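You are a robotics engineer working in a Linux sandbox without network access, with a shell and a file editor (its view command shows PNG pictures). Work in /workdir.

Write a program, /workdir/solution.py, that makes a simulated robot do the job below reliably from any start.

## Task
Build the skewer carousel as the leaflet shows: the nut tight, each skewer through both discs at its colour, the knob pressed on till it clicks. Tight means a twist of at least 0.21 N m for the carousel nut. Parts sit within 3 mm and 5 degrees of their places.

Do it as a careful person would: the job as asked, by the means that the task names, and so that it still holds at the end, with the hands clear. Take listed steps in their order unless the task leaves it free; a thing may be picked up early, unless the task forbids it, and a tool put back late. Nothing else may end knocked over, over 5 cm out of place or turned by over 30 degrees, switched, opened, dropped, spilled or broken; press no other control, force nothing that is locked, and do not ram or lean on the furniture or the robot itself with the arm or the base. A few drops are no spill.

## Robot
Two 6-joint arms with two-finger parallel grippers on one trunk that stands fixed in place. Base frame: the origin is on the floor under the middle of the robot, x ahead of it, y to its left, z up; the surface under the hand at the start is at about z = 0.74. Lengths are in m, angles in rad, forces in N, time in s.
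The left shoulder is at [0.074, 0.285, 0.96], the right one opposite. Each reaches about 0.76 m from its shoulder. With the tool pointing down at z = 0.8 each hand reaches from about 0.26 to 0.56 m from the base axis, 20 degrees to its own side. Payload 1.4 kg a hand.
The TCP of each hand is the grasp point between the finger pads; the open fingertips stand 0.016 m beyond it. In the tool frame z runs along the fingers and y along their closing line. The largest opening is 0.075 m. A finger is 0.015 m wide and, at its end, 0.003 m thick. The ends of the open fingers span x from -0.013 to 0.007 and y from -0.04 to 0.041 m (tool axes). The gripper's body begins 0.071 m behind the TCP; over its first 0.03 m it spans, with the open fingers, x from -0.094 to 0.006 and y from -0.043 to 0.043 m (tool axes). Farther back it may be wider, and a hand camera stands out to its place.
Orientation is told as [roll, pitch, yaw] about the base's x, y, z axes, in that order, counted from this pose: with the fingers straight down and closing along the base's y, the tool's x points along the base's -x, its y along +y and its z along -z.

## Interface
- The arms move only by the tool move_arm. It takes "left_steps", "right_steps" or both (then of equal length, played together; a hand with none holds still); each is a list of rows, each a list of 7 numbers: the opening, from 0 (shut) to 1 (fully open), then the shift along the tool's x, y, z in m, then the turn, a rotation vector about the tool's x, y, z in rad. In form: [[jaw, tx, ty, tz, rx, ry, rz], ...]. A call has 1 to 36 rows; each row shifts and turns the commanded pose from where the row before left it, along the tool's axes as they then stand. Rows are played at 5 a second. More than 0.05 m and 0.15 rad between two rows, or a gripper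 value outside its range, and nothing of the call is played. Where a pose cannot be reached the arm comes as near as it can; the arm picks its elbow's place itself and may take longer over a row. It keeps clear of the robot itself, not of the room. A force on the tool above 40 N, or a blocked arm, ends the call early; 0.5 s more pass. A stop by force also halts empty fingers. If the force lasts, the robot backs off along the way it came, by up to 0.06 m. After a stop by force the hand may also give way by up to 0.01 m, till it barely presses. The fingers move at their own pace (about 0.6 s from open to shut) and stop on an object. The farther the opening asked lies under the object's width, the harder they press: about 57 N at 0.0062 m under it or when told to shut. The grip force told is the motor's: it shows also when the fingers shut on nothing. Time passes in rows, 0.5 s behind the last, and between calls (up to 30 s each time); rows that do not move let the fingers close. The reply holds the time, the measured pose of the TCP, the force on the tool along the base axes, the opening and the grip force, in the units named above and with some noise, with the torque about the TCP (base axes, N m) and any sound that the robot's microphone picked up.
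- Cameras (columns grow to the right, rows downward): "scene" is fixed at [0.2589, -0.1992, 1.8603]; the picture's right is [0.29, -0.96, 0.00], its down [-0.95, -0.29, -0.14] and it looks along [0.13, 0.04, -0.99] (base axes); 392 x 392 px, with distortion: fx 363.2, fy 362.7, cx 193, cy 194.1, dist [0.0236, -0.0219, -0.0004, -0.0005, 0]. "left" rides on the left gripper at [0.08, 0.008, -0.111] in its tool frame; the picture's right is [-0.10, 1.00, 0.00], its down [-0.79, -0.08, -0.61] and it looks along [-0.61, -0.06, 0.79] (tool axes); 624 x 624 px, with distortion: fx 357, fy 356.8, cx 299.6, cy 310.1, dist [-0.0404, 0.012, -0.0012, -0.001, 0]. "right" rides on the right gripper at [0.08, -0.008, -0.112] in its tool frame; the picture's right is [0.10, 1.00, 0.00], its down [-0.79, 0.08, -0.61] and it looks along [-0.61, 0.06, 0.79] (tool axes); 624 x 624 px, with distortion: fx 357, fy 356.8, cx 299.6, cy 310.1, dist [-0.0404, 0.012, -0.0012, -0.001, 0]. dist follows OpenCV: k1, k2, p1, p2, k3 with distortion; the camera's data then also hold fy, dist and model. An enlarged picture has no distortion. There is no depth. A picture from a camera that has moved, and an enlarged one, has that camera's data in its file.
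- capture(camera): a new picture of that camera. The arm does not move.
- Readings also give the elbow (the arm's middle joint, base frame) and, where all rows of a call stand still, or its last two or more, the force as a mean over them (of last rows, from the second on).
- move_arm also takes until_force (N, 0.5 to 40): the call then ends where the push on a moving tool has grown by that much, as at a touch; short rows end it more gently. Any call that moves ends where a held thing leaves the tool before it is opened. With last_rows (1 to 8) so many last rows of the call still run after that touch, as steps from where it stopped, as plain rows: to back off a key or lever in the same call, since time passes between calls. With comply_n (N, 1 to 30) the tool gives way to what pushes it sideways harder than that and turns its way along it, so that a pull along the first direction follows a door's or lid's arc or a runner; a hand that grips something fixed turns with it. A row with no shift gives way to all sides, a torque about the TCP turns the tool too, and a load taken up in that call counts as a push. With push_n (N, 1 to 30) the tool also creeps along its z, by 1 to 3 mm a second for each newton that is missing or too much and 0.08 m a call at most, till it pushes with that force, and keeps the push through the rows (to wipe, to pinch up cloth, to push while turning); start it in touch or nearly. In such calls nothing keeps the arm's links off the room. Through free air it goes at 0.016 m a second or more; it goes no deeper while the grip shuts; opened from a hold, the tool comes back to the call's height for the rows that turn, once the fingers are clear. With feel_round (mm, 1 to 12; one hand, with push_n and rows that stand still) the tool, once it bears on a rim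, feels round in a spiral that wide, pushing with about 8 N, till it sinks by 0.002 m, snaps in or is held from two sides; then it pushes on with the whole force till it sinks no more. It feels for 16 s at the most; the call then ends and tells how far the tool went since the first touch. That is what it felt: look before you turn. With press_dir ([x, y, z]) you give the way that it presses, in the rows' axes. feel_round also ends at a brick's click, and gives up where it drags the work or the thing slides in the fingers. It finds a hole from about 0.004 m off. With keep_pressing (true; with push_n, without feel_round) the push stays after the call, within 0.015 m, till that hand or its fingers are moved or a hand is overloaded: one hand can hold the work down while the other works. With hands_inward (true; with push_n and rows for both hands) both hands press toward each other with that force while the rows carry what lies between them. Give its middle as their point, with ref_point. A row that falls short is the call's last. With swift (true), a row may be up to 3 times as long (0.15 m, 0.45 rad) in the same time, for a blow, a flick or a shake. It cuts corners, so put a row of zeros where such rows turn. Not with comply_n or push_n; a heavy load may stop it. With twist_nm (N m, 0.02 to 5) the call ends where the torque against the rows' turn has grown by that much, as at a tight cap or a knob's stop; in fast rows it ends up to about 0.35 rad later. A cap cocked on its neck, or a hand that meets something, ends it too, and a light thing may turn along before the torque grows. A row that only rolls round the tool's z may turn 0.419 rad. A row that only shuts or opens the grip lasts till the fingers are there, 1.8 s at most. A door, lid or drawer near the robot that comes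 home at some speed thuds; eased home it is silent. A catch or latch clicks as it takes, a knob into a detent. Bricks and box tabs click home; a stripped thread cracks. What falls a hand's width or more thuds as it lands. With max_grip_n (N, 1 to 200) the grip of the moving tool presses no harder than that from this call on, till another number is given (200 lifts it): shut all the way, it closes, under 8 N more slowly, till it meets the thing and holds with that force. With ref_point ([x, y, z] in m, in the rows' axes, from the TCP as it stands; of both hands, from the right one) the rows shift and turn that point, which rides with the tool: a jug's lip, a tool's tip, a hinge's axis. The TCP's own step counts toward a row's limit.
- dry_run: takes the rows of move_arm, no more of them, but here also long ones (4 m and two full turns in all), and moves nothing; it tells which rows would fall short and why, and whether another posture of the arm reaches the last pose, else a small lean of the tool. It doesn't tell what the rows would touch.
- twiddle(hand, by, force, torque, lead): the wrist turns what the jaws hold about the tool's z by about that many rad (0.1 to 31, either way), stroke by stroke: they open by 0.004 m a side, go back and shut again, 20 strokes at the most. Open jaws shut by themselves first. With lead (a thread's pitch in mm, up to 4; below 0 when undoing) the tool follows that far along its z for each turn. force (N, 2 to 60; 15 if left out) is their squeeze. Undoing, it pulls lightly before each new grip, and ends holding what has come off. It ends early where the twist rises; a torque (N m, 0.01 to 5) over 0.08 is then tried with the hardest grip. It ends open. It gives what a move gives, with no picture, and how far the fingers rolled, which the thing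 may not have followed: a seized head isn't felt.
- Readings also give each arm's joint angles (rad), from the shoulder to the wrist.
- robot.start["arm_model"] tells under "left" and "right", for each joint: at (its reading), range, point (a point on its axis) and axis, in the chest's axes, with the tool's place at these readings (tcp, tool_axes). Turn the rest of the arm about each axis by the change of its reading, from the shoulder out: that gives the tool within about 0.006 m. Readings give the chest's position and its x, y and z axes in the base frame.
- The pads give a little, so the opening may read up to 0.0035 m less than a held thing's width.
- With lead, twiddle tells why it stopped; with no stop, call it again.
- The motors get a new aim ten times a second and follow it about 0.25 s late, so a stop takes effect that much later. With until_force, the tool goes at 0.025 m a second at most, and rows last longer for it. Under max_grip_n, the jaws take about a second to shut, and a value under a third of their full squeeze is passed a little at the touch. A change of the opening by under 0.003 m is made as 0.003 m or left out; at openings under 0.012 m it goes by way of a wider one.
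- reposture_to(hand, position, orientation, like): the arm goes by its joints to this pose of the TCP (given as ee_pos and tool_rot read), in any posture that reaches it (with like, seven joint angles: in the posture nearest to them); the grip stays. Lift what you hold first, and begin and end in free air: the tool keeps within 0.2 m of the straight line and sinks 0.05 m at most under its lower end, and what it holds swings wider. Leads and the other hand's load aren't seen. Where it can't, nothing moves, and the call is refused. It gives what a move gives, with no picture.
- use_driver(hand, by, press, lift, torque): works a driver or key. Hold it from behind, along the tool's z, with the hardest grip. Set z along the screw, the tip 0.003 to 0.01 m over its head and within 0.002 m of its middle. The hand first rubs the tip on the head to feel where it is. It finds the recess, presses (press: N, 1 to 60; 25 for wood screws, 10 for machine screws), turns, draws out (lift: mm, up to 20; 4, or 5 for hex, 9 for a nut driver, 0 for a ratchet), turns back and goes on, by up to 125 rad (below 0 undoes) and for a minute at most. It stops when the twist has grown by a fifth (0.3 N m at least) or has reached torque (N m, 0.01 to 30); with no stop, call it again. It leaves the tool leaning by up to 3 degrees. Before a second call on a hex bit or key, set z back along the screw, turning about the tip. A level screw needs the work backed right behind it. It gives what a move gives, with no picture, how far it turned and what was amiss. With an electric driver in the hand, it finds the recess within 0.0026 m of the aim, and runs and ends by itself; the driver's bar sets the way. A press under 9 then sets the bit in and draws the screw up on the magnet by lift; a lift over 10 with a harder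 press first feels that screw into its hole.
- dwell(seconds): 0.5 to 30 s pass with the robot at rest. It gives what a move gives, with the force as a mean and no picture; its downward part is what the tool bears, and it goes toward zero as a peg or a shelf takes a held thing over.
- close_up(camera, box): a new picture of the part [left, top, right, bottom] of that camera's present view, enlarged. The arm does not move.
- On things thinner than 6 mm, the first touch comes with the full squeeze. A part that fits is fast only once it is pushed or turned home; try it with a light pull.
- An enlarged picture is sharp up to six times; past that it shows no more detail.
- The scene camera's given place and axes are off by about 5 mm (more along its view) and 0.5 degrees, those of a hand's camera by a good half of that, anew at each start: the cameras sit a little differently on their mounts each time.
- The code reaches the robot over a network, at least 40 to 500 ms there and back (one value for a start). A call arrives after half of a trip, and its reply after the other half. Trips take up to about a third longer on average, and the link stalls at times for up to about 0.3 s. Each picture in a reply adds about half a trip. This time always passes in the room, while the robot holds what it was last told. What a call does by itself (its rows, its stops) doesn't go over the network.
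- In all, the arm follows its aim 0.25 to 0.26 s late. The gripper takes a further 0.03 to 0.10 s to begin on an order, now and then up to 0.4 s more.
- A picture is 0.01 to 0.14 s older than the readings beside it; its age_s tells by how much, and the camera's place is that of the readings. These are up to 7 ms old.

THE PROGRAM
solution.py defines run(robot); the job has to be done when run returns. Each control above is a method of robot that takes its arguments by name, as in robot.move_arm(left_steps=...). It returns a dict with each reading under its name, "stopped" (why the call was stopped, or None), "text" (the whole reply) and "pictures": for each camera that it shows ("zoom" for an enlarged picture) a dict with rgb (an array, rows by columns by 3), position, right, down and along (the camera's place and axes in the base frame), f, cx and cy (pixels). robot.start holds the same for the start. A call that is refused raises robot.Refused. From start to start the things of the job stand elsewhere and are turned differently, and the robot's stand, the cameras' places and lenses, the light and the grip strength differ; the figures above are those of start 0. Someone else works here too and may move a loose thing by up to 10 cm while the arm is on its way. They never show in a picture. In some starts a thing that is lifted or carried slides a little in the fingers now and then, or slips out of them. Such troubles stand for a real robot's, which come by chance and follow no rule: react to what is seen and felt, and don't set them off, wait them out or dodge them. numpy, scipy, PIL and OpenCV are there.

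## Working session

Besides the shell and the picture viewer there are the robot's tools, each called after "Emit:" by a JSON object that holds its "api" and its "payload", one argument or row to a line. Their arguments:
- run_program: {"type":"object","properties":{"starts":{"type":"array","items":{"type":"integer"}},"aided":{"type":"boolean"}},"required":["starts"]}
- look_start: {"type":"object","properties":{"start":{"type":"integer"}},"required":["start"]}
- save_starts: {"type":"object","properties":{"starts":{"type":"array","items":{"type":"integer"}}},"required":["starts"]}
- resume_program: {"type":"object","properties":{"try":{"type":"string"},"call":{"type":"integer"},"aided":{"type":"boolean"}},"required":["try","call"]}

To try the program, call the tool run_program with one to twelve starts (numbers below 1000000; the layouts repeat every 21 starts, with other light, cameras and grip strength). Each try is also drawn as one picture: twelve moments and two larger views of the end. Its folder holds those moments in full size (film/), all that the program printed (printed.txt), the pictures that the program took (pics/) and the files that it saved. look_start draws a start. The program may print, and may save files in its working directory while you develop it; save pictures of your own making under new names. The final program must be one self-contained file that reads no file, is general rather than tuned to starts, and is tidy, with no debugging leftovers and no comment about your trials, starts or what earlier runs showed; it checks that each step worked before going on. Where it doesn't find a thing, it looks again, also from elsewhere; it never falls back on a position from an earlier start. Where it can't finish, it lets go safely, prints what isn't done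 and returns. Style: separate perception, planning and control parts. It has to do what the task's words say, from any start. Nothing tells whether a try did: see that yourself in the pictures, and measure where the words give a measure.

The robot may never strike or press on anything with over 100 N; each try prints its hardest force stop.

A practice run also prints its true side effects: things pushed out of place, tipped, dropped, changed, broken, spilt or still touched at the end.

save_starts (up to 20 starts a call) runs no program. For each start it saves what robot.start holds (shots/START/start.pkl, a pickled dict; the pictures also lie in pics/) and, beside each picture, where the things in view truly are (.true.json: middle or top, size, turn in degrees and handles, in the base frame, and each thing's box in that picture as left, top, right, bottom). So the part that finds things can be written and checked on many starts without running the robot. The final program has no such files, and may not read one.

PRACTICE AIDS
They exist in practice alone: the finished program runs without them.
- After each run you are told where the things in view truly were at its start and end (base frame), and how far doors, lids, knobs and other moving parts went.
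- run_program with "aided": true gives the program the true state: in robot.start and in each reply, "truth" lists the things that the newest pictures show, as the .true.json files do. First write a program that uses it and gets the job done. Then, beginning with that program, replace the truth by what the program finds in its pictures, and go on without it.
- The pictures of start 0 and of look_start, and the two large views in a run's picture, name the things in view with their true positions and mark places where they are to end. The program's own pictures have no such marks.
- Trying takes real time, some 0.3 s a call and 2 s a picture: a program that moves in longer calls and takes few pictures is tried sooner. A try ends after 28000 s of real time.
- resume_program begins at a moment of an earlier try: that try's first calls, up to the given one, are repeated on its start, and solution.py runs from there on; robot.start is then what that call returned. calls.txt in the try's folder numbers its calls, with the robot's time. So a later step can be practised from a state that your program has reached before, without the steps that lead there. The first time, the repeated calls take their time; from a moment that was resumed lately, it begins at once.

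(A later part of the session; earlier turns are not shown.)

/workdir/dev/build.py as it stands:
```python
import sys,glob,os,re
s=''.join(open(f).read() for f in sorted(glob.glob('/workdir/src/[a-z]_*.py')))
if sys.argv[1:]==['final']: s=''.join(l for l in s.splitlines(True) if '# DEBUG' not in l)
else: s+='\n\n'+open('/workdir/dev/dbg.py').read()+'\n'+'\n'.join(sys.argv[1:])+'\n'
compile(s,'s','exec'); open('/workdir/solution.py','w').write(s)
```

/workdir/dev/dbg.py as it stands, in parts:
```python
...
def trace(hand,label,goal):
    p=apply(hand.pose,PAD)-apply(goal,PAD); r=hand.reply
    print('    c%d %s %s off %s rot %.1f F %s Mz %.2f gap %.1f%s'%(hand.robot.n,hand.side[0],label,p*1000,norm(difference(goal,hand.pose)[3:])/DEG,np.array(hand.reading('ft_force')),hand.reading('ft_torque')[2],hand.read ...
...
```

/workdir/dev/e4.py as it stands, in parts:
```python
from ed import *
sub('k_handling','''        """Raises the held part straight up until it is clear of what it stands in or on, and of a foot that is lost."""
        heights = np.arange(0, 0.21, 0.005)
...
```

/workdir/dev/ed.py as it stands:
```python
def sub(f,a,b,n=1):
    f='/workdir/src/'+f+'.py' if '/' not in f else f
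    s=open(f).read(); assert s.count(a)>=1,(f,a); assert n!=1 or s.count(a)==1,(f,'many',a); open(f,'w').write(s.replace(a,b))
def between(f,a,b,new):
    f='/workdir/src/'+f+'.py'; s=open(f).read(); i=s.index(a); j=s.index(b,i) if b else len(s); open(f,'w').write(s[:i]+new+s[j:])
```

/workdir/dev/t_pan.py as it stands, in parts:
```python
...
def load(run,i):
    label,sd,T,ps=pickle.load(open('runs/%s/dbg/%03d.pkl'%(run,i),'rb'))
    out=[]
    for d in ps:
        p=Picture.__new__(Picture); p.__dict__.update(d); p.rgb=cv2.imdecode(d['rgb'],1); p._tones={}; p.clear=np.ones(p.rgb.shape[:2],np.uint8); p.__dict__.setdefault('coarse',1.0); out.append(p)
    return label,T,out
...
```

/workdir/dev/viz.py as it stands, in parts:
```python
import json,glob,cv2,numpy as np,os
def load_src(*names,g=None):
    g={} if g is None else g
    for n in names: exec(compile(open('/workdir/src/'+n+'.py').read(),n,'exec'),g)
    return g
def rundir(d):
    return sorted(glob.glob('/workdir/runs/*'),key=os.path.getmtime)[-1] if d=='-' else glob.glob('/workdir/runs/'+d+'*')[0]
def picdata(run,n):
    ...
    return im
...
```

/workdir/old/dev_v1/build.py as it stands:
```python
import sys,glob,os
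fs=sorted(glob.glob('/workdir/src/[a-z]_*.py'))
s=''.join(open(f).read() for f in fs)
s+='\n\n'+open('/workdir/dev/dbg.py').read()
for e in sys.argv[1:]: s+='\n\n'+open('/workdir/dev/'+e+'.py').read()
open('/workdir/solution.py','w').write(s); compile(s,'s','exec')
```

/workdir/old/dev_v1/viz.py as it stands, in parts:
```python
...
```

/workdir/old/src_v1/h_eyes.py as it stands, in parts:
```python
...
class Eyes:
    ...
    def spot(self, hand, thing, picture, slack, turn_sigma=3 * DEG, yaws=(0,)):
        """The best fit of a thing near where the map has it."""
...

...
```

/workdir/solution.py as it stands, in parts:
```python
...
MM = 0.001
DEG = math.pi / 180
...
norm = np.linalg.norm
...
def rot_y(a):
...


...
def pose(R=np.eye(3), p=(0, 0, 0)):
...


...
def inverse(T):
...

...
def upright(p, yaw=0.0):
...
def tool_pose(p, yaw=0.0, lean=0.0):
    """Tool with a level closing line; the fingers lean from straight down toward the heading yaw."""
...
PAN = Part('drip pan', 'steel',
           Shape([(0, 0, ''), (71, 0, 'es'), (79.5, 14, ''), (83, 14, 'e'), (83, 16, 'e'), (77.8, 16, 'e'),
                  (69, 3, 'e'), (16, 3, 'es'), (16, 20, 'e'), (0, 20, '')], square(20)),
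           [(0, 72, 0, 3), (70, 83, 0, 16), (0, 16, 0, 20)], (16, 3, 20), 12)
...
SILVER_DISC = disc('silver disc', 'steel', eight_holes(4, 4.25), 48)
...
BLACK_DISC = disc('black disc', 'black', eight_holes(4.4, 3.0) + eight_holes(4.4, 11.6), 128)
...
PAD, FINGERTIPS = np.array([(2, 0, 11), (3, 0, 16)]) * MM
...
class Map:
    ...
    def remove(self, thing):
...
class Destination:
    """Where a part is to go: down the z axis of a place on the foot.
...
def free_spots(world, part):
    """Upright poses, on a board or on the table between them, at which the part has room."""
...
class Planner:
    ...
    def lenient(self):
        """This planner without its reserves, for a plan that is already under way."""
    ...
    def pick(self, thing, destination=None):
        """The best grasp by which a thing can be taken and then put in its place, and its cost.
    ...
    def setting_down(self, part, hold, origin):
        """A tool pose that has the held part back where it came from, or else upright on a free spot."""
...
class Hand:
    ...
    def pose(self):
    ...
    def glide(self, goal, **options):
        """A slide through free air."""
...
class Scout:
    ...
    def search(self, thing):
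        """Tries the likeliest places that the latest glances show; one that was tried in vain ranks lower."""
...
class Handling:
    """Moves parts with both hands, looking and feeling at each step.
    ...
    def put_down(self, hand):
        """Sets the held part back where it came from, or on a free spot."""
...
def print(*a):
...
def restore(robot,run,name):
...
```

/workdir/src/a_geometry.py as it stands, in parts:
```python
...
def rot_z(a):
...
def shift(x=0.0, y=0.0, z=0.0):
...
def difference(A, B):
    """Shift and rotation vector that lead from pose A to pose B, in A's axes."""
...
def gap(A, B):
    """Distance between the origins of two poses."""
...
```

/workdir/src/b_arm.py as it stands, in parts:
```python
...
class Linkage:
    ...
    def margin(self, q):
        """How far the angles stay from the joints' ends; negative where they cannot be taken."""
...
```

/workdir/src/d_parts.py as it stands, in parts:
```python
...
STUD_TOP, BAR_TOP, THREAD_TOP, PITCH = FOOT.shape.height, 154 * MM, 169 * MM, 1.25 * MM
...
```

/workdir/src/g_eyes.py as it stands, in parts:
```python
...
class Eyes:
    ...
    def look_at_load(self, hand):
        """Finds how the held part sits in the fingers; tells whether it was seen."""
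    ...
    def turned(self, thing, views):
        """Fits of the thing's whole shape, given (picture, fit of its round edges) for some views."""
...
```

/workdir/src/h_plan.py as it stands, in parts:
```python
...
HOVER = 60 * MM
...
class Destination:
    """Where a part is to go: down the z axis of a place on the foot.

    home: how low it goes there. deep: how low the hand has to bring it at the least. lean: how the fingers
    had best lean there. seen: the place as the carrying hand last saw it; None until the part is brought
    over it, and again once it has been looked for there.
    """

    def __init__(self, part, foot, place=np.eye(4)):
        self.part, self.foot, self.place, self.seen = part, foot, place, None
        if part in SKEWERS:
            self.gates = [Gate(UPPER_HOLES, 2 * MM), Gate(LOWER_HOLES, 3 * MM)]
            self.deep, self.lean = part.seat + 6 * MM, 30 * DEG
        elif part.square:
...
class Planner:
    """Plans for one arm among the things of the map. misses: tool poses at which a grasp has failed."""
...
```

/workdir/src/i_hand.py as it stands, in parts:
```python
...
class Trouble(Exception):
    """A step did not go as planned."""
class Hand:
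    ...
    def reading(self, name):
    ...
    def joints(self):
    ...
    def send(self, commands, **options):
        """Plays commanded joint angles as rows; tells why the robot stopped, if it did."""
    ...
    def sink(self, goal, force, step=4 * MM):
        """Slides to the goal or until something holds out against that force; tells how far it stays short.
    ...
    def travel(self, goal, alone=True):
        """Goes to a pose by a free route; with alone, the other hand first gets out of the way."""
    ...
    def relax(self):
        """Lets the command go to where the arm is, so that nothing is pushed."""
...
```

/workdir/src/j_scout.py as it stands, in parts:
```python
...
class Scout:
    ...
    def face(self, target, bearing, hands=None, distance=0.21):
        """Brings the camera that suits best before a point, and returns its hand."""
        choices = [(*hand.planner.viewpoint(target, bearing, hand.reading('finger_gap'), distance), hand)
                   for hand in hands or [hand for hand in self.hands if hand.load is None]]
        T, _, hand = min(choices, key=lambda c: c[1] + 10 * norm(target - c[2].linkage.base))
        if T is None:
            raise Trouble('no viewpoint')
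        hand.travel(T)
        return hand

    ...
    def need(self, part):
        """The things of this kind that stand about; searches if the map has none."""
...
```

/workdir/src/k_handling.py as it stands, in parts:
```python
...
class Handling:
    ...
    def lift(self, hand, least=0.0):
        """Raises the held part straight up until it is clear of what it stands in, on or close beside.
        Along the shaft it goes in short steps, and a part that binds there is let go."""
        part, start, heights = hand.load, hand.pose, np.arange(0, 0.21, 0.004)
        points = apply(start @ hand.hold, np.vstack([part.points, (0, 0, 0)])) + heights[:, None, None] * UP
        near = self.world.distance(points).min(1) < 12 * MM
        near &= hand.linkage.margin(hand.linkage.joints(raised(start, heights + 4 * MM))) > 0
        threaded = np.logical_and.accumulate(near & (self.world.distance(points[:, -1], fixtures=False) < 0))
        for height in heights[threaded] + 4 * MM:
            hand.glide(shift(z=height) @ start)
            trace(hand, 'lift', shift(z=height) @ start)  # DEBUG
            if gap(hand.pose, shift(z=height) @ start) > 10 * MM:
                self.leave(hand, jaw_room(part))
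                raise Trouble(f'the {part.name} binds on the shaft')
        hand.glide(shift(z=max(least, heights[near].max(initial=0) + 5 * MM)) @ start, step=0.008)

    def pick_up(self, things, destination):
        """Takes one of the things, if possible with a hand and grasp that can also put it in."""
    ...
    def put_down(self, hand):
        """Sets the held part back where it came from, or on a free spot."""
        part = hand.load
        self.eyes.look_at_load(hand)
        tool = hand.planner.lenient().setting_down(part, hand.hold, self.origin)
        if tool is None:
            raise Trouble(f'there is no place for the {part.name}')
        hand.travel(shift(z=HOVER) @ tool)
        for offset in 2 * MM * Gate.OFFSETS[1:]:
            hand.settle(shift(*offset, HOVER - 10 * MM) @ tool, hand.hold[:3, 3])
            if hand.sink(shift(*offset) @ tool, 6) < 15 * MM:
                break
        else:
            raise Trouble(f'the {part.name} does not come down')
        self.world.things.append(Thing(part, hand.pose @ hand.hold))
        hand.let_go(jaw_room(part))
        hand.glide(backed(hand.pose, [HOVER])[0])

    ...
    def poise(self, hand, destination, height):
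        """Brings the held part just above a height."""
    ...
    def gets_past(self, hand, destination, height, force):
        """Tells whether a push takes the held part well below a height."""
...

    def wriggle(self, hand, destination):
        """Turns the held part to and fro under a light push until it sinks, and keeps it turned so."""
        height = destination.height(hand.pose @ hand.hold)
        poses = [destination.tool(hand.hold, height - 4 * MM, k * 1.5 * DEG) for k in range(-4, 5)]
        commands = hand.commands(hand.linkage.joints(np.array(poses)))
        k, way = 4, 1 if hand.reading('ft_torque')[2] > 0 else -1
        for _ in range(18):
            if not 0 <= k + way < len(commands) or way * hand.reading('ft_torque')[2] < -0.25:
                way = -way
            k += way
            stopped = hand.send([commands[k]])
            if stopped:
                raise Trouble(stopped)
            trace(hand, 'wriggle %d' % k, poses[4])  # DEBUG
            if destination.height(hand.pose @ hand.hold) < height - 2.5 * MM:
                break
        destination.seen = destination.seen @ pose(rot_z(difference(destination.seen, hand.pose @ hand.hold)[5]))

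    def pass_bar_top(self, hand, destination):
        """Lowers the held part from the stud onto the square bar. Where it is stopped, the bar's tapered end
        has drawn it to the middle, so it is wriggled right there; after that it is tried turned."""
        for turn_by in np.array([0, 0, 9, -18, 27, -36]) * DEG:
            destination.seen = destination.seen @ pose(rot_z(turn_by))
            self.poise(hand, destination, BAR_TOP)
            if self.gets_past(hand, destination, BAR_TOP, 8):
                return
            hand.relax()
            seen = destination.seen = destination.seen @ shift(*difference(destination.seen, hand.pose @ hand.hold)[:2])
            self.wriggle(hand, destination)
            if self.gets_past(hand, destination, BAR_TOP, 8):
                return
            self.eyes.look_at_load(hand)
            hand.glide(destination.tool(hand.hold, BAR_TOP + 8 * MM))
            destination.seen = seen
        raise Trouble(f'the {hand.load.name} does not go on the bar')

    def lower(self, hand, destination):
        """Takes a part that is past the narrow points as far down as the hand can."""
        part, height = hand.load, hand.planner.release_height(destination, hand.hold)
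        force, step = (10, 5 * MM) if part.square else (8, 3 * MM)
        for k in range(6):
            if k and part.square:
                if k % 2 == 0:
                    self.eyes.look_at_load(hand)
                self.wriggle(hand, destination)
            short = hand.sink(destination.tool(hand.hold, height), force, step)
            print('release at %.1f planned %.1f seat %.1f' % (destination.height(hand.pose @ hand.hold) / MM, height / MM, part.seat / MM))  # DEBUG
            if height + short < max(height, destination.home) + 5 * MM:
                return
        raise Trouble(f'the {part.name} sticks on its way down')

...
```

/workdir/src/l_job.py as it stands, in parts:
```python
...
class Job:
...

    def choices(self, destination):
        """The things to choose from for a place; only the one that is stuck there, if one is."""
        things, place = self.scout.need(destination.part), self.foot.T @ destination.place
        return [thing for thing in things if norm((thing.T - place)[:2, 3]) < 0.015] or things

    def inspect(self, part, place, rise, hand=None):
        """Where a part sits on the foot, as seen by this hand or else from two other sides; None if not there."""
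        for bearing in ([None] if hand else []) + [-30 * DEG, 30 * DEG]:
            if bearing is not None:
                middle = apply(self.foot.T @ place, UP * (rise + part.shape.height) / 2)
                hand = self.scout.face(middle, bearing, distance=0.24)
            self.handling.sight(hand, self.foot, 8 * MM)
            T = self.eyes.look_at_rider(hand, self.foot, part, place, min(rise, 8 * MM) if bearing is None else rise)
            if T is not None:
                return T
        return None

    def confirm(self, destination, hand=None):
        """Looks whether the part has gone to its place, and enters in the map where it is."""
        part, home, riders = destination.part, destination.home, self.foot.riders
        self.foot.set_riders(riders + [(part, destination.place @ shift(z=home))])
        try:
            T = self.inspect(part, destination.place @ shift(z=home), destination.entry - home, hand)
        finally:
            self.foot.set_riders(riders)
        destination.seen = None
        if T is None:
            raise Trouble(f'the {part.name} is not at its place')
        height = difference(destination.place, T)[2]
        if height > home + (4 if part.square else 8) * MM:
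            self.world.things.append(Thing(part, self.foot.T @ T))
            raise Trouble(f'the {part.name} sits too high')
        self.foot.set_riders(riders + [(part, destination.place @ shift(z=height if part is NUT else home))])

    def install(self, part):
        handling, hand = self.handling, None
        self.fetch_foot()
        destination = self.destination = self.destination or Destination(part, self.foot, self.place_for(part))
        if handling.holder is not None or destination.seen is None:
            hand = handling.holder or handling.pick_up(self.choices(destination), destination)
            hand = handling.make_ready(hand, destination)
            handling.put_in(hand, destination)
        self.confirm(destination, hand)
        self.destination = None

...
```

```bash
cd /workdir && python3 - <<'EOF'
import re,glob,numpy as np
for f in sorted(glob.glob('runs/065_*/log.txt')):
    cur=[]
    for l in open(f,errors='ignore'):
        m=re.search(r'lift off \[(.*?)\].*F \[(.*?)\]',l)
        if m: cur.append((np.linalg.norm(list(map(float,m[1].split()))),float(m[2].split()[2])))
        elif cur:
            print(f[9:-8],'JAM' if l.startswith('JAM') else 'ok ',len(cur),'gaps',' '.join('%.1f'%g for g,_ in cur[:4]),'max %.1f'%max(g for g,_ in cur),'minF %.0f'%min(F for _,F in cur)); cur=[]
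EOF
ls runs/063_start2107/*.pkl runs/061_start1016/*.pkl | head; cat > /tmp/pd.py <<'EOF'
from solution import *
for run in ('063_start2107','061_start1016','057_start37'):
    job=restore(None,run,1); w=job.world
    for part in (PAN,SILVER_DISC,BLACK_DISC):
        th=[t for t in w.things if t.part is part][0]; d=Destination(part,job.foot)
        g,c,hand=min(((*h.planner.pick(th,None),h) for h in job.hands),key=lambda o:o[1])
        o=[(*h.planner.pick(th,d),h) for h in job.hands]; o=min(o,key=lambda o:o[1])
        if o[0] is not None: g,c,hand=o
        w.things.remove(th); hold=inverse(g); out=[]
        for a in (-30,-15,-8,-4,0,4,8,15,30):
            H=pose(rot_y(a*DEG),PAD)@pose(p=-PAD)@hold
            out.append('%d:%s'%(a,'-' if hand.planner.lenient().setting_down(part,H,th.T) is None else 'ok'))
        print(run,part.name,hand.side,'lean %.0f'%(math.atan2(-g[2,0],-g[2,2])/DEG),'z %.1f'%(th.T[2,3]/MM),len(free_spots(w,part)),' '.join(out))
        w.things.append(th)
EOF
PYTHONPATH=/workdir python3 /tmp/pd.py
```

```text
start1034 ok  18 gaps 2.4 0.7 0.8 0.3 max 3.6 minF -13
start1034 ok  17 gaps 2.9 0.6 1.9 1.2 max 2.9 minF -9
start1034 JAM 3 gaps 3.0 8.3 13.2 max 13.2 minF -17
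start1034 ok  9 gaps 2.0 0.2 0.4 0.2 max 2.4 minF -9
start1034 ok  18 gaps 0.7 0.4 0.5 0.5 max 2.7 minF -8
start1034 JAM 4 gaps 3.7 7.4 9.6 11.9 max 11.9 minF -11
start1034 ok  17 gaps 3.4 6.5 8.7 9.8 max 9.8 minF -12
start2107 ok  16 gaps 2.8 1.0 2.8 0.9 max 3.1 minF -12
start2107 ok  18 gaps 3.3 1.2 2.1 2.3 max 3.3 minF -9
start2107 ok  18 gaps 3.4 1.4 4.0 1.8 max 4.0 minF -10
start23 JAM 5 gaps 2.3 1.3 5.0 10.1 max 13.9 minF -19
start23 JAM 3 gaps 2.8 8.3 14.5 max 14.5 minF -14
start23 JAM 3 gaps 1.7 6.8 12.0 max 12.0 minF -12
start23 ok  17 gaps 0.5 0.7 1.3 0.4 max 2.4 minF -7
start23 ok  9 gaps 1.8 1.5 1.9 0.4 max 2.1 minF -4
start37 JAM 3 gaps 2.7 6.1 10.6 max 10.6 minF -17
start37 JAM 3 gaps 3.3 6.1 13.5 max 13.5 minF -17
start37 JAM 3 gaps 2.3 6.6 12.5 max 12.5 minF -18
start37 JAM 3 gaps 2.5 7.3 13.7 max 13.7 minF -16
runs/061_start1016/cp_1.pkl
runs/061_start1016/cp_10.pkl
runs/061_start1016/cp_11.pkl
runs/061_start1016/cp_12.pkl
runs/061_start1016/cp_13.pkl
runs/061_start1016/cp_14.pkl
runs/061_start1016/cp_15.pkl
runs/061_start1016/cp_16.pkl
runs/061_start1016/cp_17.pkl
runs/061_start1016/cp_18.pklTraceback (most recent call last):
  File "/tmp/pd.py", line 1, in <module>
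    from solution import *
  File "/workdir/solution.py", line 11, in <module>
    import cv2
ModuleNotFoundError: No module named 'cv2'
```

```bash
cd /workdir && echo "PP=$PYTHONPATH"; python3 - < /tmp/pd.py
```

```text
063_start2107 drip pan left lean 50 z 744.7 6 -30:- -15:ok -8:ok -4:ok 0:ok 4:ok 8:- 15:- 30:-
063_start2107 silver disc left lean 50 z 746.8 5 -30:ok -15:ok -8:ok -4:ok 0:ok 4:ok 8:- 15:- 30:-
063_start2107 black disc right lean 40 z 746.8 1 -30:- -15:- -8:- -4:ok 0:ok 4:ok 8:ok 15:ok 30:-
061_start1016 drip pan left lean 50 z 747.2 18 -30:ok -15:ok -8:ok -4:ok 0:ok 4:ok 8:- 15:- 30:-
061_start1016 silver disc right lean 50 z 745.8 17 -30:- -15:- -8:ok -4:ok 0:ok 4:ok 8:- 15:- 30:-
061_start1016 black disc right lean 40 z 747.2 14 -30:- -15:ok -8:ok -4:ok 0:ok 4:ok 8:ok 15:ok 30:-
057_start37 drip pan right lean 50 z 745.9 6 -30:ok -15:ok -8:ok -4:ok 0:ok 4:ok 8:- 15:- 30:-
057_start37 silver disc left lean 50 z 748.4 2 -30:ok -15:ok -8:ok -4:ok 0:ok 4:- 8:- 15:- 30:-
057_start37 black disc left lean 40 z 746.6 6 -30:ok -15:ok -8:ok -4:ok 0:ok 4:ok 8:ok 15:ok 30:-
```

```bash
cd /workdir/dev && python3 - <<'EOF'
from ed import *
sub('k_handling','if gap(hand.pose, shift(z=height) @ start) > 10 * MM:','if gap(hand.pose, shift(z=height) @ start) > 5.5 * MM:')
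between('k_handling','    def wriggle(self, hand, destination):','    def lower(self','''    def wriggle(self, hand, destination):
        """Turns the held part to and fro under a light push until it sinks, and keeps it turned so."""
        height = destination.height(hand.pose @ hand.hold)
        poses = [destination.tool(hand.hold, height - 4 * MM, k * 1.5 * DEG) for k in range(-8, 9)]
        path = hand.linkage.joints(np.array(poses))
        commands, allowed = hand.commands(path), np.flatnonzero(hand.linkage.margin(path) > 0)
        k, way = 8, 1 if hand.reading('ft_torque')[2] > 0 else -1
        for _ in range(24):
            if k + way not in allowed or way * hand.reading('ft_torque')[2] < -0.25:
                way = -way
            k += way * (k + way in allowed)
            stopped = hand.send([commands[k]])
            if stopped:
                raise Trouble(stopped)
            trace(hand, 'wriggle %d' % k, poses[8])  # DEBUG
            if destination.height(hand.pose @ hand.hold) < height - 2.5 * MM:
                break
        destination.seen = destination.seen @ pose(rot_z(difference(destination.seen, hand.pose @ hand.hold)[5]))

    def works_down(self, hand, destination):
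        """Tells whether the held part gets over the bar's tapered end. That end draws a part to the middle,
        so one that is stopped is wriggled right where it is, for as long as that gets it lower."""
        last = np.inf
        while not self.gets_past(hand, destination, BAR_TOP, 8):
            hand.relax()
            x, y, height = difference(destination.seen, hand.pose @ hand.hold)[:3]
            if height > last - 0.8 * MM:
                return False
            destination.seen, last = destination.seen @ shift(x, y), height
            self.wriggle(hand, destination)
        return True

    def pass_bar_top(self, hand, destination):
        """Lowers the held part from the stud onto the square bar; where that fails, tries it turned."""
        for turn_by in np.array([0, 0, 20, -40]) * DEG:
            destination.seen = destination.seen @ pose(rot_z(turn_by))
            self.poise(hand, destination, BAR_TOP)
            if self.works_down(hand, destination):
                return
            self.eyes.look_at_load(hand)
            hand.sink(destination.tool(hand.hold, BAR_TOP + 8 * MM), 8)
        raise Trouble(f'the {hand.load.name} does not go on the bar')

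''')
sub('k_handling','''        """Sets the held part back where it came from, or on a free spot."""
        part = hand.load
        self.eyes.look_at_load(hand)
        tool = hand.planner.lenient().setting_down(part, hand.hold, self.origin)
        if tool is None:
            raise Trouble(f'there is no place for the {part.name}')
        hand.travel(shift(z=HOVER) @ tool)
''','''        """Sets the held part back where it came from, or on a free spot.
        A wide part may come down on its rim, and then swings level between the pads."""
        part = hand.load
        self.eyes.look_at_load(hand)
        for swing in (0, -10, 10, -20, 20, -30, 30) if part.flat else (0,):
            hold = pose(rot_y(swing * DEG), PAD) @ pose(p=-PAD) @ hand.hold
            tool = hand.planner.lenient().setting_down(part, hold, self.origin)
            if tool is not None:
                break
        else:
            raise Trouble(f'there is no place for the {part.name}')
        hand.travel(shift(z=HOVER) @ tool)
        hand.hold = hold
''')
between('l_job','    def choices(self, destination):','    def inspect(self','''    def stuck(self, destination):
        """What the map has sitting over a place without having gone down to it."""
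        place = self.foot.T @ destination.place
        return [thing for thing in self.world.things
                if thing.part is destination.part and norm((thing.T - place)[:2, 3]) < 0.015]

''')
sub('l_job','''        destination.seen = None
        if T is None:
            raise''','''        if T is None:
            destination.seen = None
            raise''')
sub('l_job','''        if handling.holder is not None or destination.seen is None:
            hand = handling.holder or handling.pick_up(self.choices(destination), destination)
''','''        stuck = self.stuck(destination)
        if handling.holder is not None or stuck or destination.seen is None:
            hand = handling.holder or handling.pick_up(stuck or self.scout.need(part), destination)
''')
sub('h_plan','''None until the part is brought
    over it, and again once it has been looked for there.''','''None until the part is brought
    over it, and again once it has been looked for there in vain.''')
EOF
cd .. && cat src/j_scout.py && grep -n "def shift" -A4 src/a_geometry.py
```

```text
# ======================================================================================
# Control: moving the cameras to find things
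# ======================================================================================

class Scout:
    """Finds the missing things of the job and enters them in the map."""

    ROUNDS, HINTS_TRIED = 3, 4
    BEARINGS = [(-32, 32), (45, -10), (-45, 10)]

    def __init__(self, world, eyes, hands, foot):
        self.world, self.eyes, self.hands, self.foot = world, eyes, hands, foot
        self.missing, self.glances, self.views, self.in_vain, self.rounds = [], [], None, [], 0

    def take_stock(self):
        lacking = list(KIT)
        for part in ([thing.part for thing in self.world.things] + [part for part, _ in self.foot.riders]
                     + [hand.load for hand in self.hands]):
            if part in lacking:
                lacking.remove(part)
        self.missing = [self.foot] * (self.foot not in self.world.things) + [Thing(part) for part in lacking]

    def face(self, target, bearing, hands=None, distance=0.21):
        """Brings the camera that suits best before a point, and returns its hand."""
        choices = [(*hand.planner.viewpoint(target, bearing, hand.reading('finger_gap'), distance), hand)
                   for hand in hands or [hand for hand in self.hands if hand.load is None]]
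        T, _, hand = min(choices, key=lambda c: c[1] + 10 * norm(target - c[2].linkage.base))
        if T is None:
            raise Trouble('no viewpoint')
        hand.travel(T)
        return hand

    def look_around(self):
        self.glances, self.views = [], None
        for hand in sorted(self.hands, key=lambda hand: -gap(hand.pose, hand.planner.rest())):
            for T in hand.planner.outlooks(self.rounds):
                hand.travel(T)
                self.glances.append(self.eyes.glance(hand))
        self.rounds += 1

    def look_near(self, place):
        self.glances, self.views, hands = [], None, None
        for bearing in (-30 * DEG, 0, 30 * DEG):
            hands = [self.face(np.r_[place[:2], BOARD], bearing, hands, 0.3)]
            self.glances.append(self.eyes.glance(hands[0]))

    def overviews(self):
        if self.views is None:
            self.views = [Overview(picture, self.eyes.camera(picture)) for picture in self.glances]
        return self.views

    def hints(self, thing):
        """Poses at which the thing may be, and their ranks; a laden foot shows by its topmost flat part."""
        top, level = thing.part, TABLE if thing.part is FOOT else BOARD - 2 * MM
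        for rider, T in thing.riders:
            top, level = (rider, TABLE + T[2, 3]) if rider.flat else (top, level)
        poses, ranks = likely_places(top, self.overviews(), level)
        if thing.part is FOOT:
            poses[:, :3, :3], poses[:, 2, 3] = rot_z(yaw_of(thing.T)), TABLE
        if thing.part in self.world.traces:
            ranks = ranks + 0.25 * (norm((poses[:, :3, 3] - self.world.traces[thing.part])[:, :2], axis=1) < 0.15)
        return poses, ranks

    def examine(self, kin, hint, bearings):
        """Looks from two sides at a place. Returns which of the kindred things is there, with its views."""
        part = kin[0].part
        slack = 0.045 if part.flat else 0.012 if part in SKEWERS and tilt_of(hint) < 0.1 else 0.018
        distance = 0.19 + 1.1 * part.shape.radius + 0.3 * part.shape.height
        poses = {thing: rest_poses(thing.part, hint) for thing in kin}
        hand = self.face(apply(hint, part.middle), bearings[0] * DEG, distance=distance)
        first = self.eyes.picture(hand, np.vstack([apply(T, part.points) for T in poses[kin[0]]]), slack)
        trials = [(thing, fit) for thing in kin for fit in self.eyes.recognise(first, thing, poses[thing], slack)[:3]]
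        debug(self.eyes, [first], *max(((t.shape.plain(), f, 'first ' + t.part.name) for t, f in trials), key=lambda x: x[1].score))  # DEBUG
        trials = [(thing, fit, self.eyes.camera(first) @ fit.T) for thing, fit in trials if fit.score > Eyes.SEEN]
        if not trials:
            return None, []
        thing, _, T = max(trials, key=lambda trial: trial[1].merit)
        self.face(apply(T, thing.part.middle), bearings[1] * DEG, [hand], distance)
        second = self.eyes.picture(hand, apply(T, thing.part.points), 0.7 * slack)
        keep('examine', part.name, hint, [first, second], self.eyes)  # DEBUG
        pairs = [(thing, fit, self.eyes.recognise(second, thing, [T], 0.7 * slack)[0]) for thing, fit, T in trials]
        thing, *fits = max(pairs, key=lambda pair: pair[1].merit * pair[2].merit)
        print('   pairs', ' | '.join('%s %d %.2f %.2f' % (t.part.name, tilt_of(self.eyes.camera(first) @ a.T) / DEG, a.score, b.score) for t, a, b in pairs))  # DEBUG
        views = list(zip((first, second), fits))
        return (thing, views) if self.eyes.believable(thing, views) else (None, [])

    def enter(self, thing, views):
        fits = self.eyes.turned(thing, views)
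        thing.T = self.eyes.camera(views[0][0]) @ fits[0].T
        thing.memory = thing.T, spread(0.1, 1.0)
        self.world.things.append(thing)
        self.missing.remove(thing)
        for (picture, _), fit in zip(views, fits):
            self.eyes.note(thing, picture, fit)
            debug(self.eyes, [picture], thing.shape, fit, 'found ' + thing.part.name)  # DEBUG

    def study(self, thing):
        """More views of a large thing, which also tell the arms' errors. They count only if the hand that found it
        sees it at the same place in the end; tells whether it did."""
        finder = next(hand for hand in self.hands if hand.side == thing.sightings[-1].side)
        bearings = (0, -32, 32) if thing.part is FOOT and finder.partner.load is None else ()
        self.views, stayed = None, False
        try:
            for hand, bearing in [(finder.partner, a) for a in bearings] + [(finder, 0)]:
                self.face(apply(thing.T, thing.part.middle), bearing * DEG, [hand], 0.3 if thing.part is FOOT else 0.22)
                detail = thing.part.detail if bearing == 0 else ()
                seen = self.eyes.look(hand, thing, 0.012 if hand is finder else 0.045, detail)
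            stayed = seen
        finally:
            if not stayed:
                thing.sightings = []
                self.world.remove(thing)
                self.world.solve()
        return stayed

    def search(self, thing):
        """Tries the likeliest places that the latest glances show; one that was tried in vain ranks lower."""
        part = thing.part
        others = [other for pair in LOOK_ALIKES if part in pair for other in pair if other is not part]
        kin = [thing] + [next((t for t in self.missing if t.part is other), Thing(other)) for other in others]
        poses, ranks = self.hints(thing)
        cores = poses[:, :3, :3] @ part.core + poses[:, :3, 3]
        for _ in range(self.HINTS_TRIED):
            free = self.world.distance(cores, fixtures=False) > min(0.6 * part.shape.radius, 10 * MM)
            if thing not in self.missing or not free.any():
                return
            spots = np.reshape([spot for other, spot in self.in_vain if other is part], (-1, 3))
            tries = (norm(cores[:, None] - spots, axis=2) < 25 * MM).sum(1)
            k = np.where(free, ranks - 0.25 * tries, -np.inf).argmax()
            self.in_vain.append((part, cores[k]))
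            found, views = self.examine(kin, poses[k], self.BEARINGS[tries[k] % 3])
            if found in self.missing:
                self.in_vain.pop()
                self.enter(found, views)

    def find(self, wanted):
        """Searches for all that is missing, and again from elsewhere while one of the wanted parts is."""
        self.take_stock()
        try:
            for round_ in range(self.ROUNDS):
                if not any(thing.part in wanted for thing in self.missing):
                    break
                near = round_ != 1 and len(wanted) == 1 and wanted[0] in self.world.traces
                things = [thing for thing in self.missing if thing.part is wanted[0] or not near]
                for k, thing in enumerate(things):
                    self.world.floor = BOARD + 5 * MM + max([t.shape.height for t in self.missing] + [0.04])
                    if k == 0:
                        self.look_near(self.world.traces[wanted[0]]) if near else self.look_around()
                    if thing in self.missing:
                        self.search(thing)
                        if thing.part.flat and thing not in self.missing and not self.study(thing):
                            self.missing.insert(0, thing)
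                        if self.foot in self.missing:
                            break
        finally:
            self.world.floor = TABLE
        if not self.world.fixtures:
            racked = [thing for thing in self.world.things if thing.part in SKEWERS and tilt_of(thing.T) < 0.2]
            self.world.fixtures = find_boards(self.overviews()) + ([rack_under(racked)] if len(racked) > 1 else [])
        self.views = None

    def need(self, part):
        """The things of this kind that stand about; searches if the map has none."""
        if not any(thing.part is part for thing in self.world.things):
            self.find([part])
        things = [thing for thing in self.world.things if thing.part is part]
        if not things:
            raise Trouble(f'no {part.name} is to be seen')
        return things
66:def shift(x=0.0, y=0.0, z=0.0):
67-    return pose(p=(x, y, z))
68-
69-
70-def inverse(T):
```

```bash
cd /workdir && cat > dev/exp_bar3.py <<'EOF'
_rng=[None]; _once=set()
def _r(job):
    if _rng[0] is None: _rng[0]=np.random.default_rng(int(job.things[0].T[0,3]*1e6))
    return _rng[0]
_pbt=Handling.pass_bar_top; _lower=Handling.lower; _pick=Handling.pick_up
def pbt(self,hand,d):
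    rng=_r(self.world); e=np.zeros(3); y=0
    if ('e',d.part) not in _once:
        _once.add(('e',d.part))
        a=rng.uniform(0,6.28); m=rng.uniform(1,3)*MM; e=np.array((m*math.cos(a),m*math.sin(a),0)); y=rng.choice([-1,1])*rng.uniform(3,9)*DEG
        d.seen=d.seen@upright(e,y)
    n=hand.robot.n; h=hand.hold; r='ok'
    try: _pbt(self,hand,d)
    except Trouble as t: r=str(t); raise
    finally:
        n=hand.robot.n-n; self.eyes.look_at_load(hand)
        print('RESULT',d.part.name,r,'calls',n,'swing %.1f'%(norm(difference(h,hand.hold)[3:])/DEG),'e',e*1000,'%.1f'%(y/DEG))
def lower(self,hand,d):
    _lower(self,hand,d)
    if d.part.square and ('l',d.part) not in _once and _r(self.world).random()<FORCE:
        _once.add(('l',d.part)); raise Trouble('FORCED in lower')
    _once.add(('l',d.part))
def pick(self,things,d):
    hand=_pick(self,things,d)
    if d.part in SWING and ('s',d.part) not in _once:
        _once.add(('s',d.part)); h=hand.hold
        tool=self.origin@inverse(h)
        goal=tool@pose(rot_y(SWING[d.part]*DEG),PAD)@pose(p=-PAD)
        hand.glide(shift(z=0.035)@goal); hand.sink(goal,12,2*MM); hand.relax(); hand.glide(shift(z=0.05)@hand.pose)
        self.eyes.look_at_load(hand); self.eyes.look_at_load(hand)
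        print('RESULT swung',d.part.name,difference(h,hand.hold)[3:]/DEG)
        self.put_down(hand); raise Trouble('FORCED put down')
    return hand
Handling.pass_bar_top=pbt; Handling.lower=lower; Handling.pick_up=pick
EOF
python3 dev/build.py "$(cat dev/exp_bar3.py)" FORCE=0.5 "SWING={BLACK_DISC:-18}" STOP_AT=7 MAX_FAILS=20 && python3 - <<'EOF'
from solution import *
g=tool_pose((0,0,0),0,40*DEG)
for a in (-18,18):
    T=g@pose(rot_y(a*DEG),PAD)@pose(p=-PAD); print(a,'lean',math.atan2(-T[2,0],-T[2,2])/DEG)
    H=pose(rot_y(a*DEG),PAD)@pose(p=-PAD)@inverse(g); T=inverse(H); print('  hold swing',a,'lean',math.atan2(-T[2,0],-T[2,2])/DEG)
EOF
```

```text
-18 lean 58.00000000000001
  hold swing -18 lean 22.0
18 lean 22.0
  hold swing 18 lean 58.00000000000001
```

```bash
cd /workdir && python3 - <<'EOF'
s=open('dev/exp_bar3.py').read()
i=s.index("        _once.add(('s',d.part)); h=hand.hold"); j=s.index("    return hand\nHandling.pass")
s=s[:i]+'''        _once.add(('s',d.part)); real=Planner.setting_down; n=[0]
        def fake(*a):
            n[0]+=1
            return None if n[0]<=SWING[d.part] else real(*a)
        Planner.setting_down=fake
        try: self.put_down(hand)
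        finally: Planner.setting_down=real; print('RESULT put down',d.part.name,'option',n[0])
        raise Trouble('FORCED put down')
'''+s[j:]
open('dev/exp_bar3.py','w').write(s)
EOF
python3 dev/build.py "$(cat dev/exp_bar3.py)" FORCE=0.5 "SWING={PAN:3,BLACK_DISC:1}" STOP_AT=7 MAX_FAILS=20 && python3 -c "import solution"
```

```text
(no output)
```

Emit:
{"api": "run_program", "payload": {
  "starts": [2107,23,1034,37,97],
  "aided": true
}}

```text
start 2107: the program ran to its end; ended at 1502 s after 901 calls; force stops 0; side effects: none; picture: runs/066_start2107/film.png
truly, at the start (base frame, m): carousel foot middle [0.529, 0.033, 0.835], turned 177.0 degrees; drip pan middle [0.379, -0.23, 0.758], turned 176.0 degrees; short spacer middle [0.387, 0.381, 0.756], turned 154.0 degrees; silver skewer disc middle [0.538, 0.248, 0.758], turned -90.0 degrees; long spacer middle [0.608, 0.383, 0.778], turned -157.0 degrees; black skewer disc middle [0.372, 0.248, 0.758], turned -90.0 degrees; brass collar middle [0.346, 0.447, 0.751], turned -115.0 degrees; red skewer middle [0.348, -0.343, 0.809], turned -95.0 degrees; green skewer middle [0.419, -0.35, 0.809], turned -95.0 degrees; red skewer middle [0.384, -0.347, 0.809], turned -95.0 degrees; green skewer middle [0.527, -0.36, 0.809], turned -95.0 degrees; red skewer middle [0.455, -0.353, 0.809], turned -95.0 degrees; green skewer middle [0.563, -0.364, 0.809], turned -95.0 degrees; red skewer middle [0.491, -0.357, 0.809], turned -95.0 degrees; green skewer middle [0.599, -0.367, 0.809], turned -95.0 degrees; carousel nut middle [0.555, -0.151, 0.755], turned -13.0 degrees
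truly, at the end (base frame, m): carousel foot middle [0.401, 0.01, 0.835], turned 178.0 degrees; drip pan middle [0.401, 0.009, 0.762], turned 178.0 degrees; short spacer middle [0.401, 0.009, 0.78], turned 88.0 degrees; silver skewer disc middle [0.401, 0.01, 0.798], turned -92.0 degrees; black skewer disc middle [0.401, 0.009, 0.878], turned -91.0 degrees; brass collar middle [0.401, 0.01, 0.895], turned 88.0 degrees; red skewer middle [0.348, -0.343, 0.809], turned -95.0 degrees; green skewer middle [0.419, -0.35, 0.809], turned -95.0 degrees; red skewer middle [0.384, -0.347, 0.809], turned -95.0 degrees; green skewer middle [0.527, -0.36, 0.809], turned -95.0 degrees; red skewer middle [0.455, -0.353, 0.809], turned -95.0 degrees; green skewer middle [0.563, -0.364, 0.809], turned -95.0 degrees; red skewer middle [0.491, -0.357, 0.809], turned -95.0 degrees; green skewer middle [0.599, -0.367, 0.809], turned -95.0 degrees; carousel nut middle [0.555, -0.151, 0.755], turned -13.0 degrees; lifting knob middle [0.632, -0.252, 0.76], turned 75.0 degrees
steps done 7 fails 7 calls 901 real 1024 cpu 102 MB 531

start 23: the program ran to its end; ended at 1184 s after 677 calls; force stops 0; side effects: none; picture: runs/066_start23/film.png
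truly, at the start (base frame, m): carousel foot middle [0.505, 0.136, 0.835], turned 6.0 degrees; drip pan middle [0.399, -0.089, 0.758], turned -90.0 degrees; short spacer middle [0.379, 0.47, 0.756], turned 173.0 degrees; silver skewer disc middle [0.525, 0.34, 0.758], turned -91.0 degrees; long spacer middle [0.6, 0.441, 0.778], turned -131.0 degrees; black skewer disc middle [0.359, 0.342, 0.758], turned -91.0 degrees; brass collar middle [0.348, 0.536, 0.752], turned 47.0 degrees; red skewer middle [0.337, -0.237, 0.809], turned -90.0 degrees; green skewer middle [0.409, -0.236, 0.809], turned -90.0 degrees; red skewer middle [0.373, -0.236, 0.809], turned -90.0 degrees; green skewer middle [0.517, -0.236, 0.809], turned -90.0 degrees; red skewer middle [0.445, -0.236, 0.809], turned -90.0 degrees; green skewer middle [0.553, -0.236, 0.809], turned -90.0 degrees; red skewer middle [0.481, -0.236, 0.809], turned -90.0 degrees; green skewer middle [0.589, -0.235, 0.809], turned -90.0 degrees; carousel nut middle [0.591, -0.054, 0.755], turned 143.0 degrees
truly, at the end (base frame, m): carousel foot middle [0.365, 0.113, 0.835], turned 5.0 degrees; drip pan middle [0.365, 0.113, 0.762], turned -84.0 degrees; short spacer middle [0.365, 0.113, 0.78], turned 96.0 degrees; silver skewer disc middle [0.365, 0.113, 0.798], turned -85.0 degrees; long spacer middle [0.365, 0.113, 0.838], turned -175.0 degrees; black skewer disc middle [0.365, 0.113, 0.878], turned -85.0 degrees; brass collar middle [0.365, 0.113, 0.895], turned -84.0 degrees; red skewer middle [0.337, -0.237, 0.809], turned -90.0 degrees; green skewer middle [0.409, -0.236, 0.809], turned -90.0 degrees; red skewer middle [0.373, -0.236, 0.809], turned -90.0 degrees; green skewer middle [0.517, -0.236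, 0.809], turned -90.0 degrees; red skewer middle [0.445, -0.236, 0.809], turned -90.0 degrees; green skewer middle [0.553, -0.236, 0.809], turned -90.0 degrees; red skewer middle [0.481, -0.236, 0.809], turned -90.0 degrees; green skewer middle [0.589, -0.235, 0.809], turned -90.0 degrees; carousel nut middle [0.591, -0.054, 0.755], turned 143.0 degrees
steps done 7 fails 6 calls 677 real 805 cpu 101 MB 516

start 1034: the program ran to its end; ended at 896 s after 630 calls; force stops 0; side effects: none; picture: runs/066_start1034/film.png
truly, at the start (base frame, m): carousel foot middle [0.472, 0.022, 0.835], turned -89.0 degrees; drip pan middle [0.384, -0.214, 0.758], turned -6.0 degrees; short spacer middle [0.305, 0.438, 0.748], turned 68.0 degrees; silver skewer disc middle [0.544, 0.242, 0.758], turned -99.0 degrees; long spacer middle [0.602, 0.36, 0.778], turned 53.0 degrees; black skewer disc middle [0.38, 0.267, 0.758], turned -99.0 degrees; brass collar middle [0.407, 0.379, 0.755], turned 97.0 degrees; red skewer middle [0.345, -0.354, 0.809], turned -89.0 degrees; green skewer middle [0.417, -0.352, 0.809], turned -89.0 degrees; red skewer middle [0.381, -0.353, 0.809], turned -89.0 degrees; green skewer middle [0.524, -0.35, 0.809], turned -89.0 degrees; red skewer middle [0.452, -0.351, 0.809], turned -89.0 degrees; green skewer middle [0.56, -0.349, 0.809], turned -89.0 degrees; red skewer middle [0.488, -0.351, 0.809], turned -89.0 degrees; green skewer middle [0.596, -0.348, 0.809], turned -89.0 degrees; carousel nut middle [0.614, -0.137, 0.755], turned 27.0 degrees
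truly, at the end (base frame, m): carousel foot middle [0.377, -0.002, 0.835], turned -90.0 degrees; drip pan middle [0.377, -0.002, 0.762], turned 0.0 degrees; silver skewer disc middle [0.377, -0.002, 0.798], turned -89.0 degrees; long spacer middle [0.377, -0.002, 0.838], turned 0.0 degrees; black skewer disc middle [0.377, -0.002, 0.878], turned -179.0 degrees; brass collar middle [0.377, -0.002, 0.895], turned 0.0 degrees; red skewer middle [0.345, -0.354, 0.809], turned -89.0 degrees; green skewer middle [0.417, -0.352, 0.809], turned -89.0 degrees; red skewer middle [0.381, -0.353, 0.809], turned -89.0 degrees; green skewer middle [0.524, -0.35, 0.809], turned -89.0 degrees; red skewer middle [0.453, -0.351, 0.809], turned -89.0 degrees; green skewer middle [0.56, -0.349, 0.809], turned -89.0 degrees; red skewer middle [0.488, -0.351, 0.809], turned -89.0 degrees; green skewer middle [0.596, -0.348, 0.809], turned -89.0 degrees; carousel nut middle [0.614, -0.137, 0.755], turned 27.0 degrees; lifting knob middle [0.582, -0.256, 0.76], turned -108.0 degrees
steps done 7 fails 4 calls 630 real 652 cpu 98 MB 532

start 37: the program ran to its end; ended at 935 s after 574 calls; force stops 0; side effects: none; picture: runs/066_start37/film.png
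truly, at the start (base frame, m): carousel foot middle [0.489, 0.046, 0.835], turned -92.0 degrees; drip pan middle [0.39, -0.205, 0.758], turned 7.0 degrees; short spacer middle [0.364, 0.427, 0.756], turned 3.0 degrees; silver skewer disc middle [0.57, 0.261, 0.758], turned -91.0 degrees; long spacer middle [0.602, 0.378, 0.778], turned -67.0 degrees; black skewer disc middle [0.404, 0.264, 0.758], turned -91.0 degrees; brass collar middle [0.525, 0.453, 0.753], turned -3.0 degrees; red skewer middle [0.387, -0.344, 0.809], turned -87.0 degrees; green skewer middle [0.459, -0.34, 0.809], turned -87.0 degrees; red skewer middle [0.423, -0.342, 0.809], turned -87.0 degrees; green skewer middle [0.567, -0.334, 0.809], turned -87.0 degrees; red skewer middle [0.495, -0.338, 0.809], turned -87.0 degrees; green skewer middle [0.603, -0.332, 0.809], turned -87.0 degrees; red skewer middle [0.531, -0.336, 0.809], turned -87.0 degrees; green skewer middle [0.639, -0.33, 0.809], turned -87.0 degrees; carousel nut middle [0.693, -0.114, 0.747], turned 98.0 degrees
truly, at the end (base frame, m): carousel foot middle [0.38, 0.007, 0.835], turned -93.0 degrees; drip pan middle [0.38, 0.007, 0.762], turned -4.0 degrees; short spacer middle [0.38, 0.007, 0.78], turned -94.0 degrees; silver skewer disc middle [0.38, 0.007, 0.798], turned -94.0 degrees; long spacer middle [0.38, 0.007, 0.838], turned -93.0 degrees; black skewer disc middle [0.38, 0.007, 0.878], turned -93.0 degrees; brass collar middle [0.38, 0.007, 0.895], turned -93.0 degrees; red skewer middle [0.387, -0.344, 0.809], turned -87.0 degrees; green skewer middle [0.459, -0.34, 0.809], turned -87.0 degrees; red skewer middle [0.423, -0.342, 0.809], turned -87.0 degrees; green skewer middle [0.567, -0.334, 0.809], turned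 -87.0 degrees; red skewer middle [0.495, -0.338, 0.809], turned -87.0 degrees; green skewer middle [0.603, -0.332, 0.809], turned -87.0 degrees; red skewer middle [0.531, -0.336, 0.809], turned -87.0 degrees; green skewer middle [0.639, -0.33, 0.809], turned -87.0 degrees; carousel nut middle [0.693, -0.114, 0.747], turned 98.0 degrees
steps done 7 fails 7 calls 574 real 660 cpu 99 MB 530

start 97: the program ran to its end; ended at 1646 s after 652 calls; force stops 0; side effects: none; picture: runs/066_start97/film.png
truly, at the start (base frame, m): carousel foot middle [0.494, -0.009, 0.835], turned -91.0 degrees; drip pan middle [0.369, -0.25, 0.758], turned -110.0 degrees; short spacer middle [0.465, 0.395, 0.753], turned 114.0 degrees; silver skewer disc middle [0.54, 0.207, 0.758], turned -86.0 degrees; long spacer middle [0.59, 0.375, 0.778], turned -21.0 degrees; black skewer disc middle [0.375, 0.195, 0.758], turned -86.0 degrees; brass collar middle [0.306, 0.299, 0.755], turned -37.0 degrees; red skewer middle [0.334, -0.385, 0.809], turned -88.0 degrees; green skewer middle [0.406, -0.382, 0.809], turned -88.0 degrees; red skewer middle [0.37, -0.383, 0.809], turned -88.0 degrees; green skewer middle [0.514, -0.379, 0.809], turned -88.0 degrees; red skewer middle [0.442, -0.381, 0.809], turned -88.0 degrees; green skewer middle [0.55, -0.377, 0.809], turned -88.0 degrees; red skewer middle [0.478, -0.38, 0.809], turned -88.0 degrees; green skewer middle [0.586, -0.376, 0.809], turned -88.0 degrees; carousel nut middle [0.638, -0.179, 0.747], turned -7.0 degrees
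truly, at the end (base frame, m): carousel foot middle [0.387, -0.004, 0.835], turned -93.0 degrees; drip pan middle [0.386, -0.004, 0.762], turned -93.0 degrees; short spacer middle [0.487, 0.221, 0.76], turned 63.0 degrees; silver skewer disc middle [0.54, 0.207, 0.758], turned -86.0 degrees; long spacer middle [0.59, 0.375, 0.778], turned -21.0 degrees; black skewer disc middle [0.375, 0.195, 0.758], turned -86.0 degrees; brass collar middle [0.306, 0.299, 0.755], turned -37.0 degrees; red skewer middle [0.334, -0.385, 0.809], turned -88.0 degrees; green skewer middle [0.406, -0.382, 0.809], turned -88.0 degrees; red skewer middle [0.37, -0.383, 0.809], turned -88.0 degrees; green skewer middle [0.514, -0.379, 0.809], turned -88.0 degrees; red skewer middle [0.442, -0.381, 0.809], turned -88.0 degrees; green skewer middle [0.55, -0.377, 0.809], turned -88.0 degrees; red skewer middle [0.478, -0.38, 0.809], turned -88.0 degrees; green skewer middle [0.586, -0.376, 0.809], turned -88.0 degrees; carousel nut middle [0.638, -0.179, 0.747], turned -7.0 degrees
steps done 2 fails 8 calls 652 real 969 cpu 224 MB 532
```

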